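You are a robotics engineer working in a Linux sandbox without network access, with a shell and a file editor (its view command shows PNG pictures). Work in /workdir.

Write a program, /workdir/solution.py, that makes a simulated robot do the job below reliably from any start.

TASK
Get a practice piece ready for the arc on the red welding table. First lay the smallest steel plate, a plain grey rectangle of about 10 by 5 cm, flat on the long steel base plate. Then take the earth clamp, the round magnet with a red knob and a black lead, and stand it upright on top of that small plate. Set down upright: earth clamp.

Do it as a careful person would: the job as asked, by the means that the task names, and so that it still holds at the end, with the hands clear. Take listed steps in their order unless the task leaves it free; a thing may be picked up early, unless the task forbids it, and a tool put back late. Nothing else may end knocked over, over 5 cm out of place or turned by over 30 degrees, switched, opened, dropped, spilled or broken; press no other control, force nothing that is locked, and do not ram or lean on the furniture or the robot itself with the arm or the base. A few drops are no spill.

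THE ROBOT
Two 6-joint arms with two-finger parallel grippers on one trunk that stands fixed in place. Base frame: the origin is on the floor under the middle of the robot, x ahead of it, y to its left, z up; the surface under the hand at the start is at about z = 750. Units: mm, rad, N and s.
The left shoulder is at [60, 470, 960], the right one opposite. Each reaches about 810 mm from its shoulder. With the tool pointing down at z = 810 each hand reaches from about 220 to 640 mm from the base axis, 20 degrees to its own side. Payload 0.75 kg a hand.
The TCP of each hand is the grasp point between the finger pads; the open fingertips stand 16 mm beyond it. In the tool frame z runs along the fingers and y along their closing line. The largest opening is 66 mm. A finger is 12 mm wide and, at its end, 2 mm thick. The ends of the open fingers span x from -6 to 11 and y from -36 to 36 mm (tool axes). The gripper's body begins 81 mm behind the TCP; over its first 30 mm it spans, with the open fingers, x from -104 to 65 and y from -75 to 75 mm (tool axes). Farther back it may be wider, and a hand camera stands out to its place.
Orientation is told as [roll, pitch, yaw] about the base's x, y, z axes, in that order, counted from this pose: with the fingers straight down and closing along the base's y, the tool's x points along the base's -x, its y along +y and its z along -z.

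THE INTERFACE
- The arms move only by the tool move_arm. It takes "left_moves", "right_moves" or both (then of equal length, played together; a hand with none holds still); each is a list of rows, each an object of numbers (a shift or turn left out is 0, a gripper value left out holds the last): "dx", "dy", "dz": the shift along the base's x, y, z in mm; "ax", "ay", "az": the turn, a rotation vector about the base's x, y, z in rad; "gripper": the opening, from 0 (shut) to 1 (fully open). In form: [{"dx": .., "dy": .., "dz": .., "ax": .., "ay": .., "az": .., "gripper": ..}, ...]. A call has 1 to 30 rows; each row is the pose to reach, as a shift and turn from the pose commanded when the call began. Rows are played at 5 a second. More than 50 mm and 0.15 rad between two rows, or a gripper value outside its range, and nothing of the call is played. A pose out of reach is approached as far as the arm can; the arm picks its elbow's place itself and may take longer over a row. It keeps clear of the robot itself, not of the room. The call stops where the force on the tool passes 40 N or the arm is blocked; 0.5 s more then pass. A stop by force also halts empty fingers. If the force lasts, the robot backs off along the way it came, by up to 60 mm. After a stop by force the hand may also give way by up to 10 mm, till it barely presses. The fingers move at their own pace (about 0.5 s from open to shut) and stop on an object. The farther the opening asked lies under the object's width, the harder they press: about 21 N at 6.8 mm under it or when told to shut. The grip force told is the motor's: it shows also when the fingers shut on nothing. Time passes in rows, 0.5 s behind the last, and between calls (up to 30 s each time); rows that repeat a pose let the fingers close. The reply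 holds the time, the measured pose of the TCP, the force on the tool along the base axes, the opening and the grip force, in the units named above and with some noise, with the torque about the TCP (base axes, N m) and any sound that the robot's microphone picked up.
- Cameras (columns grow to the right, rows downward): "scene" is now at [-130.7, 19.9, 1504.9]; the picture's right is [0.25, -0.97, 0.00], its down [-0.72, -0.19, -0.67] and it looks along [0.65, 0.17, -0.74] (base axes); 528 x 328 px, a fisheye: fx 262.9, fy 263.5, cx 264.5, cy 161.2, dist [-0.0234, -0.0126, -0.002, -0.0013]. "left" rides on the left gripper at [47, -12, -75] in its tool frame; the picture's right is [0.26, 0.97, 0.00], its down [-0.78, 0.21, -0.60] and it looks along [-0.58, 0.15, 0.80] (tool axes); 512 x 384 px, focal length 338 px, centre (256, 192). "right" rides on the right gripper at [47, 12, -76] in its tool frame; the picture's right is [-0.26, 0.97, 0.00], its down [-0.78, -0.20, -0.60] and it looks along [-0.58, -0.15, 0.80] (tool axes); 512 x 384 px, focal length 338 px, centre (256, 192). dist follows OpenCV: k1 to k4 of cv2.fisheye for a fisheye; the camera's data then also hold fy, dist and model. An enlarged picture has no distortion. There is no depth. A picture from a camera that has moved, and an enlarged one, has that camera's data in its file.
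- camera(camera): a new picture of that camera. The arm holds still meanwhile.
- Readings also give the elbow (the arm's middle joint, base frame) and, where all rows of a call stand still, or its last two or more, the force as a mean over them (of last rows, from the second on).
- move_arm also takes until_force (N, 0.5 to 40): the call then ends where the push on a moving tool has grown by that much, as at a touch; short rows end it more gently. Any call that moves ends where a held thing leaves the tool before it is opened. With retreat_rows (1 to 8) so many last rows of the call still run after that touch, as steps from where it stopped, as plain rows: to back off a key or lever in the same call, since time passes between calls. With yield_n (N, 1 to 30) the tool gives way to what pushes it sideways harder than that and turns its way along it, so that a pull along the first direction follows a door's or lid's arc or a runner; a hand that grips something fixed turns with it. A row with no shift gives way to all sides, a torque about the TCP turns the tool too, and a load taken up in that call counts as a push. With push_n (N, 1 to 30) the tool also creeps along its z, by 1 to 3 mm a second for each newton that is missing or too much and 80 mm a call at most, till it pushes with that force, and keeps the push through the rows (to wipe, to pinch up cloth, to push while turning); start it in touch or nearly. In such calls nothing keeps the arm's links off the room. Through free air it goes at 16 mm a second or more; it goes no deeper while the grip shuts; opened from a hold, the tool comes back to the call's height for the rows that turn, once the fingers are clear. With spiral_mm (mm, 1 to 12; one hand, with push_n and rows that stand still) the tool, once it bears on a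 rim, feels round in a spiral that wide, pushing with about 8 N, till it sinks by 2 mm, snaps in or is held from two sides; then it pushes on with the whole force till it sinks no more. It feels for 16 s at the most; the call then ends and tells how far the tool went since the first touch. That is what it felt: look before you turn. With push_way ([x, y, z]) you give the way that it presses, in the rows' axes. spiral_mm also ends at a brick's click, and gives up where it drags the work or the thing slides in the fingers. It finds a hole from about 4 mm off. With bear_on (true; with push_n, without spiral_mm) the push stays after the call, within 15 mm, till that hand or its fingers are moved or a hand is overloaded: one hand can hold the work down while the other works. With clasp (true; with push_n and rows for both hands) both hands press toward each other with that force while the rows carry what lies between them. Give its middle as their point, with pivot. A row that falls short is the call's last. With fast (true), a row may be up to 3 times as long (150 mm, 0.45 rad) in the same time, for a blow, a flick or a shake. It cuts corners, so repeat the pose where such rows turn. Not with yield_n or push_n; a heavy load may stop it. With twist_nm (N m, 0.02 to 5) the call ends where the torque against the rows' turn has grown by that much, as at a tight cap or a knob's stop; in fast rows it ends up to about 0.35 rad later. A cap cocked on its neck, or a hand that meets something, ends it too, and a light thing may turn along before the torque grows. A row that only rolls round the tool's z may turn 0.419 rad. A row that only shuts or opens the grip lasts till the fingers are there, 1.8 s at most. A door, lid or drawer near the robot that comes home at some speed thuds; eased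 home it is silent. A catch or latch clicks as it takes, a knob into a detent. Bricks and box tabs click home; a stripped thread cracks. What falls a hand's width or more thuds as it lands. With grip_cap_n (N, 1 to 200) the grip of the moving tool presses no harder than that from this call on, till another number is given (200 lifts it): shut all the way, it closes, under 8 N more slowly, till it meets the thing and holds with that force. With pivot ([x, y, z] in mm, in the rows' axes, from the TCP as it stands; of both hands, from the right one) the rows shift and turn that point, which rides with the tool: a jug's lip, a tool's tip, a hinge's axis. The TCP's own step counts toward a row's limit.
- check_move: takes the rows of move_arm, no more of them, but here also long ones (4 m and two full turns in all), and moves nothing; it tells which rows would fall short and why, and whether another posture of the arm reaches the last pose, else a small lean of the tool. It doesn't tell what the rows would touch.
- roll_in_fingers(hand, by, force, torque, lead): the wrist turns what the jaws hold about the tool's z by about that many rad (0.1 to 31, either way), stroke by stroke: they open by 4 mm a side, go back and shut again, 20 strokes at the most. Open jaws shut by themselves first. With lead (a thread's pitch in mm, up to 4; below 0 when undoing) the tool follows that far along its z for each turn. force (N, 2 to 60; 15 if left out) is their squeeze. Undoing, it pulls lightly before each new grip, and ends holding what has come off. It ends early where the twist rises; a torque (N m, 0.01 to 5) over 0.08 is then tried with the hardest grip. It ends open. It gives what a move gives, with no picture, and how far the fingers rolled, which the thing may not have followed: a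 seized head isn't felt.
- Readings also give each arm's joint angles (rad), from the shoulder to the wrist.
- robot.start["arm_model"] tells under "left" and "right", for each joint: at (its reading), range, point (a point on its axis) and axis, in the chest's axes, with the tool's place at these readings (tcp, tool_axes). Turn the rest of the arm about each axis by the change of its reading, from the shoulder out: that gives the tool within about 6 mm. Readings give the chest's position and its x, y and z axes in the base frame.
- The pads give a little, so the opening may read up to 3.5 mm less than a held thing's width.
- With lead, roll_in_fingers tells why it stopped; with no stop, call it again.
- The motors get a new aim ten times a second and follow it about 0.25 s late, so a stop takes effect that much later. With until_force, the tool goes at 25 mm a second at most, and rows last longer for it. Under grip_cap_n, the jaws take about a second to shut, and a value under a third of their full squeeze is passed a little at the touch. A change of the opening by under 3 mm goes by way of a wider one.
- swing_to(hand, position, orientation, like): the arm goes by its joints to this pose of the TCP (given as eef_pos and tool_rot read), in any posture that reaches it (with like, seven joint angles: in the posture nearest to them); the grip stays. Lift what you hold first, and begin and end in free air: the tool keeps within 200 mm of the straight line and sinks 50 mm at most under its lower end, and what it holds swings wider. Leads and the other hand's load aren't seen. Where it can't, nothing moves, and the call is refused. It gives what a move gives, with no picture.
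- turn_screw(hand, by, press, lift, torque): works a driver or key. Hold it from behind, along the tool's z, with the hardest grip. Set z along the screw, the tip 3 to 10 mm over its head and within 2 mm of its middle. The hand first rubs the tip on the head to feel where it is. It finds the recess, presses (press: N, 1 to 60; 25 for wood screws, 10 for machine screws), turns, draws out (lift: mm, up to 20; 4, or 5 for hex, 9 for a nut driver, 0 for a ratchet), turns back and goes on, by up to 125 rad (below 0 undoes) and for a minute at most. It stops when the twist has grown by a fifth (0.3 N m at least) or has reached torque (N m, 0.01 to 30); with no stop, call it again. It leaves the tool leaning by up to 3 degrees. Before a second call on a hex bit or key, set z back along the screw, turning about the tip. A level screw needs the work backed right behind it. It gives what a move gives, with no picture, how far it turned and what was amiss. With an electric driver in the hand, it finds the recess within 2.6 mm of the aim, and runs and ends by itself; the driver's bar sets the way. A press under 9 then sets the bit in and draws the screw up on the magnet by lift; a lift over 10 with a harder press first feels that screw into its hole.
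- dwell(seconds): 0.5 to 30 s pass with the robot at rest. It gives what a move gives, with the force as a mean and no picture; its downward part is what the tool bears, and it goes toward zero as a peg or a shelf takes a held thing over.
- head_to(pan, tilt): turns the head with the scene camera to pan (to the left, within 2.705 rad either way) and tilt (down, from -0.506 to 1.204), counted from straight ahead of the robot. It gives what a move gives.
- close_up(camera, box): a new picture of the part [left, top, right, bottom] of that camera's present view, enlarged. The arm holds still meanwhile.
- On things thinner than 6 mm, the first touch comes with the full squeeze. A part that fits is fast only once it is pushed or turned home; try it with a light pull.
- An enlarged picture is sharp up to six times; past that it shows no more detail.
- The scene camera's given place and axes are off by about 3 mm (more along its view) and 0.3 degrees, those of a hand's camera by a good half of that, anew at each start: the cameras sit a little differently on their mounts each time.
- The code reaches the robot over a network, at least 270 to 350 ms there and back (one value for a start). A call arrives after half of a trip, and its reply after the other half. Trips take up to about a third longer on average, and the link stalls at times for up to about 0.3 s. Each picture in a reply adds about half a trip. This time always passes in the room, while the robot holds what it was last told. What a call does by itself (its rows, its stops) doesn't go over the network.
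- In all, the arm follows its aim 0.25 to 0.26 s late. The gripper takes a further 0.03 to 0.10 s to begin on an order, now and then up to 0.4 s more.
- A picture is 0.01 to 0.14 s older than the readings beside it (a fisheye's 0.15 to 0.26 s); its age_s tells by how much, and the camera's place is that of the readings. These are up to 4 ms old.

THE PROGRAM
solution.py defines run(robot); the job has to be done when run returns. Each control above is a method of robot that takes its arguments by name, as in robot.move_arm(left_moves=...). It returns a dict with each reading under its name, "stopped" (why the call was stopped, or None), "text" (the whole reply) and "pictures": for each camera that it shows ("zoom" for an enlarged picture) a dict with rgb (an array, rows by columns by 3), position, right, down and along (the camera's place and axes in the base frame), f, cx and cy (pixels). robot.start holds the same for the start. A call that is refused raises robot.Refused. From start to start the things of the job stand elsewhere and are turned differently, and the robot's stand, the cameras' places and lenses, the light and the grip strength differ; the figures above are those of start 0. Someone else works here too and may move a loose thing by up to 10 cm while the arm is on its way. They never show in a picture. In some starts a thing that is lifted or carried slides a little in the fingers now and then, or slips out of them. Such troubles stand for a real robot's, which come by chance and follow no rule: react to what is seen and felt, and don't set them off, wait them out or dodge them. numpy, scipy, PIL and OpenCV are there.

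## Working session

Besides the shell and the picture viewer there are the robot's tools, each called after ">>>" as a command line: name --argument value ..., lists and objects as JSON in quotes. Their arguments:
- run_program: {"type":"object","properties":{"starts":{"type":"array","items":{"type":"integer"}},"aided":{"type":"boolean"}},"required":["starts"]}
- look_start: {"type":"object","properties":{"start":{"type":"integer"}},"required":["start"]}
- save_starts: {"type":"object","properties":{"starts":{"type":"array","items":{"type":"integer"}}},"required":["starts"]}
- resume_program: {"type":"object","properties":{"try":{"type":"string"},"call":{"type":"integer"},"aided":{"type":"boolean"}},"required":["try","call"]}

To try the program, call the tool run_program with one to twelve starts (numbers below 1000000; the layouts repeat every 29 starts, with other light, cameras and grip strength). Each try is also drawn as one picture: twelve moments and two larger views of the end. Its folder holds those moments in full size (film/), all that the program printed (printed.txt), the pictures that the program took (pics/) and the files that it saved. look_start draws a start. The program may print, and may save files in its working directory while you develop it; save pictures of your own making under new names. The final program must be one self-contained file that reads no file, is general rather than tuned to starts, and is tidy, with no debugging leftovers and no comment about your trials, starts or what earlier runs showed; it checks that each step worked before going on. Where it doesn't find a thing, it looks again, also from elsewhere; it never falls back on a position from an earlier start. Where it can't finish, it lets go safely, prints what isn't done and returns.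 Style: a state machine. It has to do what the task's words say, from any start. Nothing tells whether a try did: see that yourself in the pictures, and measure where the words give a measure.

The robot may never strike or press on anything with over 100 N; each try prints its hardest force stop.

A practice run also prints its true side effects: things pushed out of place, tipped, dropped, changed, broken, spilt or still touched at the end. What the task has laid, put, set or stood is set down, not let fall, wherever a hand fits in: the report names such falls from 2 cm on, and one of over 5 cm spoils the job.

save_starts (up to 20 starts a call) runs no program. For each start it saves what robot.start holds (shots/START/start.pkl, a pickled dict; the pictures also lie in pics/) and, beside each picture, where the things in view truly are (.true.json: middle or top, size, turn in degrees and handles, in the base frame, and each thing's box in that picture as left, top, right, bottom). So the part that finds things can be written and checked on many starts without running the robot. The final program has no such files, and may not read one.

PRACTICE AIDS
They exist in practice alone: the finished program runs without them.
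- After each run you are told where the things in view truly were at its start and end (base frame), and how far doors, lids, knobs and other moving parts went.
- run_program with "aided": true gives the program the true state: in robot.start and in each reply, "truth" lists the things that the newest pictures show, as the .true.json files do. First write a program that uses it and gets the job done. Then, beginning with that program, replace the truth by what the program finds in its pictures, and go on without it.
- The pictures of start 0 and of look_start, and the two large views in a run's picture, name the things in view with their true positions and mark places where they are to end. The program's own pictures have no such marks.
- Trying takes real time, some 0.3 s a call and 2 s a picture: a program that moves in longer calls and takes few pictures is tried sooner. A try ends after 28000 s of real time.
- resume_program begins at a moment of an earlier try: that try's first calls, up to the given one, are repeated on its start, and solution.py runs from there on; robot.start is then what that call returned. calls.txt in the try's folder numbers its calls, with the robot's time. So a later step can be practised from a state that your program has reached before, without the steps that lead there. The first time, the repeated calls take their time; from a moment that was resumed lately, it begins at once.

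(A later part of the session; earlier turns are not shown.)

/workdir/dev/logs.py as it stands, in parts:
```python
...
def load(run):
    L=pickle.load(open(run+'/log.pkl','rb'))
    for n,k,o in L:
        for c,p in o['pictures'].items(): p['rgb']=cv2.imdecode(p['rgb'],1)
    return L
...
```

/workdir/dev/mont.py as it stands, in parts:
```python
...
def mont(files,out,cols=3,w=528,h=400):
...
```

```bash
cd /workdir; ls; ls dev runs; cat dev/base.py
```

```text
dev
pics
runs
shots
solution.py
start0
dev:
a.png
b.png
base.py
e1.py
e2.py
e3.py
e4.py
e5.py
e6.py
logs.py
m0.png
m1.png
m2.png
m3.png
mont.py
proto.py
proto2.py
rec.py
reg0.py
tab.py

runs:
003_start0
004_start0
005_start1
005_start11
005_start16
005_start17
005_start18
005_start4
005_start5
005_start9
import copy
import cv2
import numpy as np
from scipy.spatial.transform import Rotation as Rot

TABLE = 750.0
DOWN = np.diag([-1.0, 1.0, -1.0])
MAP_LO, MAP_HI = np.array([170.0, -480.0]), np.array([850.0, 520.0])

def turn(w):
    return Rot.from_rotvec(w).as_matrix()
def rotvec(m):
    return Rot.from_matrix(m).as_rotvec()
def heading(a):
    return np.array([np.cos(a), np.sin(a), 0.0])
def tool_axes(yaw, pitch):
    return turn([0, 0, yaw]) @ turn([0, pitch, 0]) @ DOWN
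def wrap(a, period=2 * np.pi):
    return (a + period / 2) % period - period / 2

class View:
    def __init__(self, picture):
        self.rgb = np.ascontiguousarray(picture["rgb"])
        self.pos = np.array(picture["position"], float)
        self.axes = Rot.from_matrix(np.array([picture[k] for k in ("right", "down", "along")]).T).as_matrix()
        self.f = picture["f"]
        self.centre = np.array([picture["cx"], picture["cy"]]) - 0.5
        self.free = np.full(self.rgb.shape[:2], 255, np.uint8)
    def placed(self, pos, axes):
        other = copy.copy(self); other.pos, other.axes = pos, axes
        return other
    def project(self, points):
        local = (points - self.pos) @ self.axes
        return self.centre + self.f * local[..., :2] / np.maximum(local[..., 2:], 1.0)
    def hide(self, points, margin=5):
        hull = cv2.convexHull(self.project(points).round().astype(np.int32))
        cv2.fillConvexPoly(self.free, hull, 0)
        cv2.polylines(self.free, [hull], True, 0, 2 * margin + 1)
    def sample(self, points):
        uv = self.project(points).astype(np.float32)
        return (cv2.remap(self.rgb, uv[..., 0], uv[..., 1], cv2.INTER_LINEAR),
                cv2.remap(self.free, uv[..., 0], uv[..., 1], cv2.INTER_LINEAR) > 250)

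class Slab:
    def __init__(self, top, yaw, size):
        self.top = np.array(top, float); self.yaw = yaw; self.size = size
    def outside(self, points):
        d = points[..., :2] - self.top[:2]
        u = heading(self.yaw)[:2]
        return np.maximum(abs(d @ u) - self.size[0] / 2, abs(d @ [-u[1], u[0]]) - self.size[1] / 2)

def texture(rgb, valid, fine, coarse):
    log = np.log(rgb.astype(np.float32) + 8)
    layers = np.stack([log.mean(-1), 1.5 * (log[..., 0] - log[..., 2])], -1)
    weight = valid.astype(np.float32)[..., None]
    def blur(a, s):
        return cv2.GaussianBlur(a * weight, (0, 0), s).reshape(a.shape) / np.maximum(cv2.GaussianBlur(weight, (0, 0), s), 1e-3)[..., None]
    band = blur(layers, fine) - blur(layers, coarse)
    return weight * band / np.sqrt(blur((band * band).sum(-1, keepdims=True), 1.5 * coarse) + 0.006 ** 2)

class Map:
    def __init__(self, views, slabs):
        self.views, self.slabs = views, slabs
    def grid(self, lo, hi, step):
        lo, hi = np.maximum(lo, MAP_LO), np.minimum(hi, MAP_HI)
        x, y = np.meshgrid(np.arange(lo[0], hi[0], step), np.arange(lo[1], hi[1], step), indexing="ij")
        points = np.stack([x, y, np.full_like(x, TABLE)], -1)
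        for slab in self.slabs:
            points[slab.outside(points) < 0, 2] = slab.top[2]
        return points
    def seen(self, view, points):
        rgb, valid = view.sample(points)
        ray = view.pos - points
        valid &= np.linalg.norm(ray[..., :2], axis=-1) < 2.6 * ray[..., 2]
        for slab in self.slabs:
            rise = (slab.top[2] - points[..., 2:]) / ray[..., 2:]
            valid &= (rise[..., 0] <= 0) | (slab.outside(points + ray * rise) > 1.5)
        return rgb, valid & (rgb.max(-1) > 55) & (rgb.min(-1) < 240)
    def register(self, view, pivot, prior, search):
        ground = view.pos + view.axes[:, 2] * min((view.pos[2] - TABLE) / max(-view.axes[2, 2], 0.1), 1.5 * (view.pos[2] - TABLE))
        reach = 1.5 * (view.pos[2] - TABLE) + 30
        lo, hi = ground[:2] - reach, ground[:2] + reach
        x = np.zeros(6)
        def moved(x):
            q = turn(x[:3]); return view.placed(pivot + q @ (view.pos - pivot) + x[3:], q @ view.axes)
        if search:
            points = self.grid(lo, hi, 2.0)
            known = texture(*self.seen(self.views[0], points), 2, 6)
            rgb, valid = self.seen(view, points)
            if valid.sum() < 500: return None
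            pick = np.linspace(0, valid.sum() - 1, 900).astype(int)
            want = texture(rgb, valid, 2, 6)[valid][pick]; at = points[valid][pick]
            a = np.radians(np.arange(-11, 11.1, 1.1)); tries = np.stack(np.meshgrid(a, a, a), -1).reshape(-1, 3)
            tries = tries[np.linalg.norm(tries, axis=1) < 0.2]
            q = turn(tries); eye = (pivot + q @ (view.pos - pivot))[:, None]
            ray = (at - view.pos) @ q.transpose(0, 2, 1)
            cell = (((eye + ray * ((at[:, 2] - eye[..., 2]) / ray[..., 2])[..., None])[..., :2] - points[0, 0, :2]) / 2).astype(np.float32)
            score = (cv2.remap(known, cell[..., 1], cell[..., 0], cv2.INTER_LINEAR) * want).sum(-1).mean(-1)
            x[:3] = tries[score.argmax()]
        for step, fine, coarse, rounds in ((3.0, 1.5, 4.5, 6), (2.0, 1, 4, 5), (1.25, 1, 4, 4)):
            points = self.grid(lo, hi, step)
            ref, ref_valid = self.seen(self.views[0], points)
            for _ in range(rounds):
                now = moved(x)
                rgb, valid = self.seen(now, points); valid &= ref_valid
                inner = cv2.erode(valid.astype(np.uint8), np.ones((3, 3))) > 0
                if inner.sum() * step ** 2 < 1500: return None
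                f, h = texture(ref, valid, fine, coarse), texture(rgb, valid, fine, coarse)
                fh, ff, hh = (cv2.GaussianBlur(a.sum(-1), (0, 0), 2 * coarse)[inner] for a in (f * h, f * f, h * h))
                likeness = fh / np.sqrt(ff * hh + 1e-6)
                gx, gy = (g[inner] for g in np.gradient((f + h) / 2, step, axis=(0, 1)))
                ray = points[inner] - now.pos
                slope = np.stack([gx, gy, -(gx * ray[:, :1] + gy * ray[:, 1:2]) / ray[:, 2:]], -1)
                jac = np.concatenate([np.cross((points[inner] - pivot - x[3:])[:, None], slope), slope], -1).reshape(-1, 6)
                res = (h - f)[inner].ravel()
                weighted = jac * (np.repeat(np.clip(likeness, 0.05, 1) ** 3, 2) / (1 + res * res) * 0.05 / fine ** 2)[:, None]
                info = weighted.T @ jac
                dx = np.linalg.solve(info + prior, weighted.T @ res - prior @ x)
                x = np.r_[rotvec(turn(dx[:3]) @ turn(x[:3])), x[3:] + dx[3:]]
        return x, info, likeness.mean()

FINGER = np.array([(-8, 0, 17), (7, 0, 17), (-8, 4, 17), (7, 4, 17), (-22, 0, -55), (16, 0, -55), (-24, 36, -55), (18, 36, -55)], float)

class Arm:
    JOINTS = [0, 1, 3, 4, 5, 6]
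    def __init__(self, rig, side):
        self.rig, self.side = rig, side
        start = rig.robot.start
        model = start["arm_model"][side]
        chest, axes = np.array(start["chest position"]), np.array(start["chest axes"])
        self.at = np.array(model["at"])[self.JOINTS]
        self.limits = np.array(model["range"])[self.JOINTS]
        self.points = np.array(model["point"])[self.JOINTS] @ axes + chest
        self.shafts = np.array(model["axis"])[self.JOINTS] @ axes
        self.shafts /= np.linalg.norm(self.shafts, axis=1, keepdims=True)
        self.tcp = np.array(model["tcp"]) @ axes + chest
        self.tool = Rot.from_matrix((np.array(model["tool_axes"]) @ axes).T).as_matrix()
        self.shoulder = self.points[1]
        self.offset = np.zeros(6)
        self.calibrated = False
        pos, tool = self.read_pose(); view = View(start["pictures"][side])
        self.mount = (view.pos - pos) @ tool, tool.T @ view.axes
    def reading(self, name):
        return self.rig.state[self.side + "_" + name]
    def read_pose(self):
        return np.array(self.reading("eef_pos")), Rot.from_euler("xyz", self.reading("tool_rot")).as_matrix() @ DOWN
    def forward(self, q):
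        m, t, shafts, points = np.eye(3), np.zeros(3), [], []
        for shaft, point, angle in zip(self.shafts, self.points, q - self.at):
            shafts.append(m @ shaft); points.append(m @ point + t)
            step = turn(shafts[-1] * angle)
            m, t = step @ m, step @ (t - points[-1]) + points[-1]
        pos = m @ self.tcp + t
        return pos, m @ self.tool, np.r_[np.transpose(shafts), np.cross(shafts, pos - points).T]
    def inverse(self, pos, tool, q):
        scale = np.r_[[200.0] * 3, [1.0] * 3]
        for _ in range(30):
            p, m, jac = self.forward(q)
            err = np.r_[rotvec(tool @ m.T), pos - p] * scale
            if np.linalg.norm(err) < 0.02: break
            jac = jac * scale[:, None]
            q = q + np.clip(np.linalg.solve(jac.T @ jac + 25 * np.eye(6), jac.T @ err), -0.3, 0.3)
        return q
    def motors(self, pose=None):
        return self.inverse(*(pose or self.read_pose()), np.array(self.reading("joint angles"))[self.JOINTS])
    def frame(self):
        return self.forward(self.motors() + self.offset)[:2]
    def pose(self):
        q = self.motors() + self.offset
        pos, tool, _ = self.forward(q)
        radial = np.arctan2(*(pos - self.shoulder)[1::-1])
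        yaw = radial + wrap(np.arctan2(-tool[0, 1], tool[1, 1]) - radial)
        return np.r_[pos, yaw, np.arctan2(-tool[:, 2] @ heading(yaw), -tool[2, 2])]
    def move(self, *goals, step=25.0, rest=1, **options):
        q = self.motors(); pos0, tool0, _ = self.forward(q); q = q + self.offset
        here, path = self.pose(), []
        roll = np.arcsin(self.frame()[1][2, 1])
        for goal in goals:
            goal = np.array(goal, float)
            n = int(np.ceil(max(np.linalg.norm((goal - here)[:3]) / step, np.linalg.norm((goal - here)[3:]) / 0.11, abs(roll) / 0.04, 1)))
            path += [(here + (goal - here) * i / n, roll * (1 - i / n)) for i in range(1, n + 1)]
            here, roll = goal, 0.0
        poses = []
        for p, roll in path:
            q = self.inverse(p[:3], turn(heading(p[3]) * roll) @ tool_axes(*p[3:]), q)
            poses.append(self.forward(q - self.offset)[:2])
        poses += poses[-1:] * rest
        for i in range(0, len(poses), 30):
            rows = [dict(zip(("dx", "dy", "dz", "ax", "ay", "az"), map(float, np.r_[p - pos0, rotvec(m @ tool0.T)]))) for p, m in poses[i:i + 30]]
            stopped = self.play(rows, **options)
            if stopped: return stopped
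            pos0, tool0 = poses[i:i + 30][-1]
    def play(self, rows, **options):
        return self.rig.call("move_arm", **{self.side + "_moves": rows}, **options)["stopped"]
    def settle(self, goal, tolerance=1.5):
        for _ in range(3):
            pos, tool = self.frame()
            if np.linalg.norm(pos - goal[:3]) < tolerance and np.linalg.norm(rotvec(tool @ tool_axes(*goal[3:]).T)) < 0.01: break
            self.move(goal, step=8)
    def grip(self, opening):
        self.play([{"gripper": opening}] * 3)
    def look(self, table, held=None):
        view = View(self.rig.call("camera", camera=self.side)["pictures"][self.side])
        tool = view.axes @ self.mount[1].T
        q = self.motors((view.pos - tool @ self.mount[0], tool))
        def place():
            pos, tool, jac = self.forward(q + self.offset)
            return view.placed(pos + tool @ self.mount[0], tool @ self.mount[1]), pos, tool, jac
        view, pos, tool, jac = place()
        for sign in (1, -1):
            view.hide(pos + ((FINGER + [0, self.reading("gripper_width") / 2, 0]) * [1, sign, 1]) @ tool.T)
        if held is not None: view.hide(pos + held @ tool.T)
        spread = np.radians(1.0 if self.calibrated else 5.0)
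        prior = np.linalg.inv(jac @ jac.T * spread ** 2 + np.diag([1e-5] * 3 + [1.0] * 3))
        found = table.register(view, pos, prior, not self.calibrated)
        if found and found[2] > 0.35:
            x = found[0]
            self.offset = self.inverse(pos + x[3:], turn(x[:3]) @ tool, q + self.offset) - q
            self.calibrated = True
            print('  reg', np.degrees(x[:3]).round(1), x[3:].round(1), 'cc', round(found[2], 2), 'off', np.degrees(self.offset).round(1), 'sd', np.sqrt(np.diag(np.linalg.inv(found[1] + prior)))[3:].round(1))
        else: print('  reg failed', found and found[2])
        return place()[0]

class Rig:
    def __init__(self, robot):
        self.robot = robot; self.state = dict(robot.start); self.head = robot.start["pictures"]["scene"]
        self.arms = {s: Arm(self, s) for s in ("left", "right")}
    def call(self, name, **arguments):
        reply = getattr(self.robot, name)(**arguments)
        self.state.update(reply)
        return reply
    def zoom(self, points):
        h = self.head
        local = (np.asarray(points, float) - h["position"]) @ np.array([h["right"], h["down"], h["along"]]).T
        r = np.linalg.norm(local[:, :2], axis=1); t = np.arctan2(r, local[:, 2])
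        t = t * (1 + sum(k * t ** (2 * i + 2) for i, k in enumerate(h["dist"])))
        uv = local[:, :2] * (t / np.maximum(r, 1e-6))[:, None] * [h["f"], h["fy"]] + [h["cx"], h["cy"]]
        size = h["rgb"].shape[1::-1]
        box = [int(v) for v in np.r_[np.clip(uv.min(0), 0, size), np.clip(uv.max(0) + 1, 0, size)]]
        return View(self.call("close_up", camera="scene", box=box)["pictures"]["zoom"])
```

```bash
cd /workdir; cat dev/proto.py; cat dev/proto2.py; cat dev/rec.py dev/logs.py dev/mont.py
```

```text
def run(robot):
    np.set_printoptions(precision=2,suppress=True,linewidth=160)
    rig=Rig(robot);L,R=rig.arms['left'],rig.arms['right']
    def truth(n):
        return {t['name']:t for t in rig.state['truth']}[n]
    def slab(n):
        t=truth(n);return Slab([*t['centre'][:2],t['foot_top_z'][1]],np.radians(t['yaw']),t['size'])
    rig.call('head_to',pan=0.05,tilt=0.9);rig.head=rig.call('camera',camera='scene')['pictures']['scene']
    R.move([330,-480,1000,0,0],step=40);L.move([330,480,1000,0,0],step=40)
    def survey():
        v=rig.zoom([[x,y,750] for x in(200,800) for y in(-330,0,450)])
        return Map([v],[slab('steel base plate'),slab('steel coupon')])
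    M=survey();b,c=M.slabs;k=np.array(truth('magnetic earth clamp')['centre'])
    def near(p,r=90): return rig.zoom([[p[0]+x,p[1]+y,p[2]] for x in(-r,r) for y in(-r,r)])
    near(c.top);near(k)
    yaw=-0.7+wrap(c.yaw+0.7,np.pi)
    L.move([*c.top[:2],930,-0.5,0],step=40);L.look(M)
    g=np.r_[c.top[:2],860,yaw,0];L.move(g);L.settle(g);L.look(M)
    g[2]=800;L.move(g);L.settle(g);L.look(M)
    g[2]=774;L.move(g,step=8);L.settle(g);L.look(M)
    for i in range(6):
        L.play([{'dz':-1.5},{'dz':-3},{'dz':-3},{'dz':-3}]);print('   ',L.pose())
    L.look(M)
    L.play([{'dz':3},{'dz':6},{'dz':6}]);print('   ',L.pose())
    L.grip(0.0);print('   ',L.pose());L.look(M)
    held=np.array([[x,y,z] for x in(-52,52) for y in(-27,27) for z in(9,17)],float)
    g[2]=792;L.move(g,step=6);print('   ',L.pose());L.settle(g);L.look(M,held);near(c.top)
    s=np.r_[b.top[:2]+[-5,140],792,-np.pi/2 if yaw<-0.8 else 0,0]
    L.move(s,step=14);L.settle(s);print('   ',L.pose());L.look(M,held);near(s)
    s[2]=765;L.move(s,step=3,until_force=6);print('   ',L.pose());L.look(M,held)
    L.grip(1.0);print('   ',L.pose());s[2]=850;L.move(s,step=12);L.look(M)
    L.move([330,480,1000,0,0],step=40)
    M=survey();c=M.slabs[1];near(c.top)
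    g=np.r_[k[:2],920,0,0];L.move(g,step=40);L.look(M)
    g[2]=865;L.move(g);L.settle(g);L.look(M)
    g[2]=828;L.move(g,step=10);L.settle(g);L.look(M)
    L.grip(0.0);held=np.array([[r*np.cos(a),r*np.sin(a),z] for a in np.arange(0,6.3,.4) for r,z in((18,-10),(27,32),(27,50))])
    L.look(M,held)
    g[2]=842;L.move(g,step=5);L.settle(g);print('   ',L.pose());L.look(M,held);near(k)
    s=np.r_[c.top[:2],842,0,0];L.move((g+s)/2,step=14);near(L.pose());L.move(s,step=14);L.settle(s);print('   ',L.pose());L.look(M,held);near(s)
    s[2]=824;L.move(s,step=5);L.settle(s);print('   ',L.pose());L.look(M,held);near(s)
    s[2]=806;L.move(s,step=3,until_force=6);print('   ',L.pose());L.look(M,held);near(s)
    L.grip(1.0);print('   ',L.pose());L.look(M);s[2]=900;L.move(s,step=12);L.look(M)
    L.move([330,300,950,-2.7,0],step=40);L.look(M);L.move([280,200,900,-2.7,0],step=40);L.look(M)
    L.move([330,480,1000,0,0],step=40);survey();near(c.top)

def run(robot):
    np.set_printoptions(precision=2,suppress=True,linewidth=160)
    rig=Rig(robot);L,R=rig.arms['left'],rig.arms['right']
    def truth(n):
        return {t['name']:t for t in rig.state['truth']}[n]
    def slab(n):
        t=truth(n);return Slab([*t['centre'][:2],t['foot_top_z'][1]],np.radians(t['yaw']),t['size'])
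    rig.call('head_to',pan=0.05,tilt=0.9)
    R.move([330,-480,1000,0,0],step=40);L.move([330,480,1000,0,0],step=40)
    rig.head=rig.call('camera',camera='scene')['pictures']['scene']
    v=rig.zoom([[x,y,750] for x in(215,800) for y in(-400,0,460)])
    M=Map([v],[slab('steel base plate'),slab('steel coupon')])
    b,c=M.slabs;k=np.array(truth('magnetic earth clamp')['centre'])-[13,0,0]
    def near(p,r=90): return rig.zoom([[p[0]+x,p[1]+y,p[2]] for x in(-r,r) for y in(-r,r)])
    near(c.top);near(k,70)
    yaw=-0.7+wrap(c.yaw+0.7,np.pi)
    L.move([*c.top[:2],930,-0.5,0],step=40);L.look(M)
    g=np.r_[c.top[:2]-40*heading(yaw)[:2],860,yaw,0];L.move(g);L.settle(g);L.look(M)
    g=np.r_[c.top[:2],800,yaw,0];L.move(g);L.settle(g);L.look(M)
    g[2]=920;L.move(g)
    A=L
    if k[1]<-30: L.move([330,480,1000,0,0],step=40);A=R
    A.move([*k[:2],930,0,0],step=40);A.look(M)
    g=np.r_[k[0]-25,k[1],885,0,0];A.move(g);A.settle(g);A.look(M)
    g=np.r_[k[:2],828,0,0];A.move(g,step=10);A.settle(g);A.look(M);near(k,70)

import pickle as _pk
class _Rec:
    def __init__(s,r): s.r=r; s.start=r.start; s.Refused=r.Refused; s.log=[('start',{},r.start)]
    def __getattr__(s,n):
        def f(**k):
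            o=getattr(s.r,n)(**k); s.log.append((n,k,o))
            h=[h for h in('left','right') if h+'_moves' in k]
            if h:
                h=h[0];print(f'#{len(s.log)-1} t={o["t"]} {h} n={len(k[h+"_moves"])}',{a:b for a,b in k.items() if 'moves' not in a},o[h+'_eef_pos'],o[h+'_tool_rot'],'F',o[h+'_force'],'w',o[h+'_gripper_width'],o[h+'_grip_force'],o['stopped'] or '',[l for l in o['text'].split('\n') if not l.startswith(('left','right','t:','chest','head'))] or '')
            else:
                print(f'#{len(s.log)-1}',n,k,[(t['name'][-6:],t['centre'],t['yaw'],t['tilt']) for t in o.get('truth',[]) if t['name'] in('steel coupon','magnetic earth clamp')] or '')
            return o
        return f
_run=run
def run(robot):
    r=_Rec(robot)
    try: _run(r)
    finally:
        import cv2 as _cv
        for n,k,o in r.log:
            o['pictures']={c:{**p,'rgb':_cv.imencode('.png',p['rgb'])[1]} for c,p in o.get('pictures',{}).items()}
        _pk.dump(r.log,open('log.pkl','wb'))
import pickle,cv2,numpy as np
def load(run):
    L=pickle.load(open(run+'/log.pkl','rb'))
    for n,k,o in L:
        for c,p in o['pictures'].items(): p['rgb']=cv2.imdecode(p['rgb'],1)
    return L
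class Fake:
    def __init__(s,start): s.start=start
import sys,numpy as np
from PIL import Image,ImageDraw
def mont(files,out,cols=3,w=528,h=400):
    rows=(len(files)+cols-1)//cols
    M=Image.new('RGB',(cols*w,rows*h))
    for i,f in enumerate(files):
        im=Image.open(f).convert('RGB') if isinstance(f,str) else Image.fromarray(f)
        im.thumbnail((w,h))
        if isinstance(f,str): ImageDraw.Draw(im).text((2,2),'/'.join(f.split('/')[-3:]),fill=(255,255,0))
        M.paste(im,((i%cols)*w,(i//cols)*h))
    M.save(out)
if __name__=='__main__': mont(sys.argv[3:],sys.argv[1],int(sys.argv[2]))
```

```bash
cd /workdir; cat > dev/v1.py <<'E'
import sys; sys.path.insert(0,'dev')
from logs import *; from mont import mont
ims=[]
for s in (1,4,5,9,11,16,17,18):
    L=load(f'runs/005_start{s}')
    ims.append(L[5][2]['pictures']['zoom']['rgb'])
    if s==1:
        for i,(n,k,o) in enumerate(L): print(i,n,{c:p['rgb'].shape for c,p in o['pictures'].items()})
        print(L[5][2]['truth'])
        print({k:v for k,v in L[5][2]['pictures']['zoom'].items() if k!='rgb'})
mont(ims[:6],'dev/a.png',3,528,528)
E
python3 dev/v1.py
```

```text
0 start {'scene': (328, 528, 3), 'right': (384, 512, 3), 'left': (384, 512, 3)}
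1 head_to {}
2 move_arm {}
3 move_arm {}
4 camera {'scene': (328, 528, 3)}
5 close_up {'zoom': (528, 528, 3)}
6 close_up {'zoom': (528, 528, 3)}
7 close_up {'zoom': (528, 528, 3)}
8 move_arm {}
9 camera {'left': (384, 512, 3)}
10 move_arm {}
11 move_arm {}
12 move_arm {}
13 move_arm {}
14 camera {'left': (384, 512, 3)}
15 move_arm {}
16 move_arm {}
17 camera {'left': (384, 512, 3)}
18 move_arm {}
19 move_arm {}
20 camera {'left': (384, 512, 3)}
21 move_arm {}
22 move_arm {}
23 move_arm {}
24 move_arm {}
25 camera {'left': (384, 512, 3)}
26 move_arm {}
27 move_arm {}
28 move_arm {}
29 camera {'left': (384, 512, 3)}
30 close_up {'zoom': (528, 528, 3)}
[{'name': 'steel coupon', 'centre': [341.0, 145.0, 753.0], 'size': [100.0, 50.0, 6.0], 'yaw': 88.0, 'tilt': 0, 'foot_top_z': [750.0, 756.0]}, {'name': 'steel base plate', 'centre': [567.0, 9.0, 754.0], 'size': [470.0, 185.0, 8.0], 'yaw': -90.0, 'tilt': 0, 'foot_top_z': [750.0, 758.0]}, {'name': 'magnetic earth clamp', 'centre': [359.0, 9.0, 808.0], 'size': [48.0, 74.0, 56.0], 'yaw': -90.0, 'tilt': 1, 'foot_top_z': [780.0, 836.0]}, {'name': 'gas nozzle', 'centre': [523.0, 321.0, 762.0], 'size': [21.0, 20.0, 70.0], 'yaw': -40.0, 'tilt': 95, 'foot_top_z': [749.0, 776.0]}]
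{'position': array([-131.7,    3.9, 1499.9]), 'right': array([ 0.0517, -0.9987,  0.    ]), 'down': array([-0.7835, -0.0405, -0.62  ]), 'along': array([ 0.6192,  0.032 , -0.7846]), 'f': 490.1, 'cx': 266.4, 'cy': 261.0, 'age_s': 0.243}
```

View /workdir/dev/a.png

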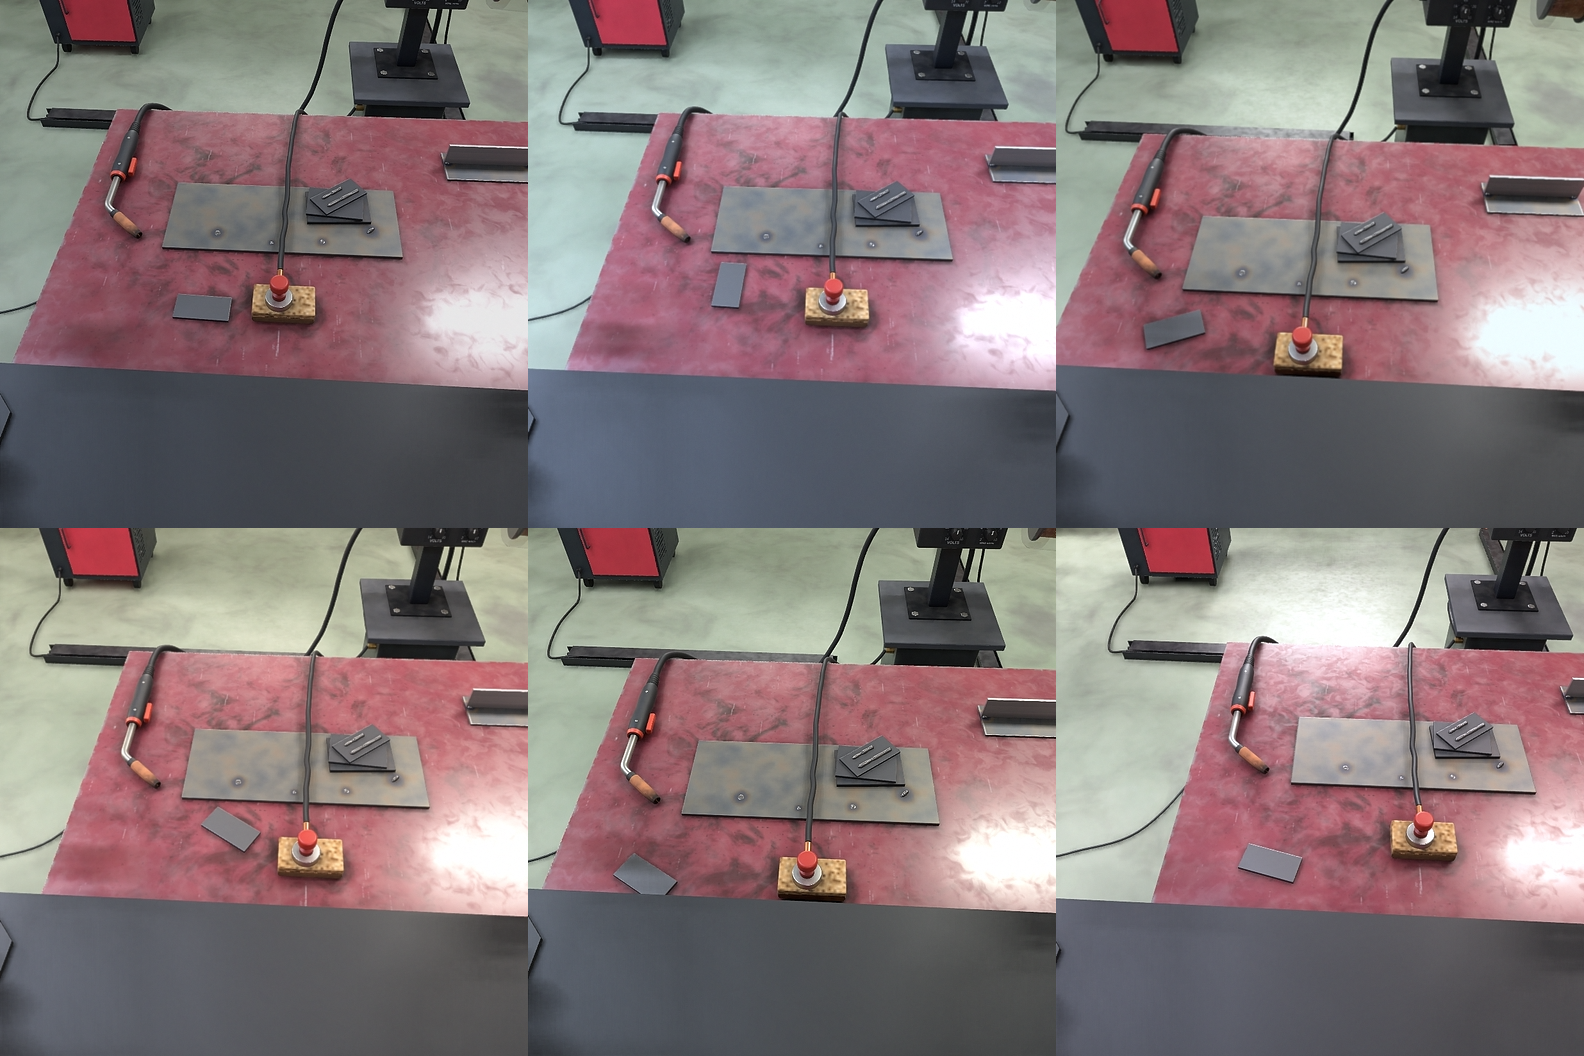

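```bash
cd /workdir; cat > dev/v2.py <<'E'
import sys; sys.path.insert(0,'dev')
from logs import *; from mont import mont
ims=[]
for s in (5,11,16):
    L=load(f'runs/005_start{s}')
    P=[list(o['pictures'].values())[0]['rgb'] for n,k,o in L[6:] if o['pictures']]
    ims+= [P[1],P[5],P[6],P[7]]
mont(ims,'dev/a.png',4,440,380)
L=load('runs/004_start0')
ims=[list(L[i][2]['pictures'].values())[0]['rgb'] for i in (49,50,59,64,65,72,73,78,79,81,82,93)]
mont(ims,'dev/b.png',4,440,380)
E
python3 dev/v2.py
```

```text
(no output)
```

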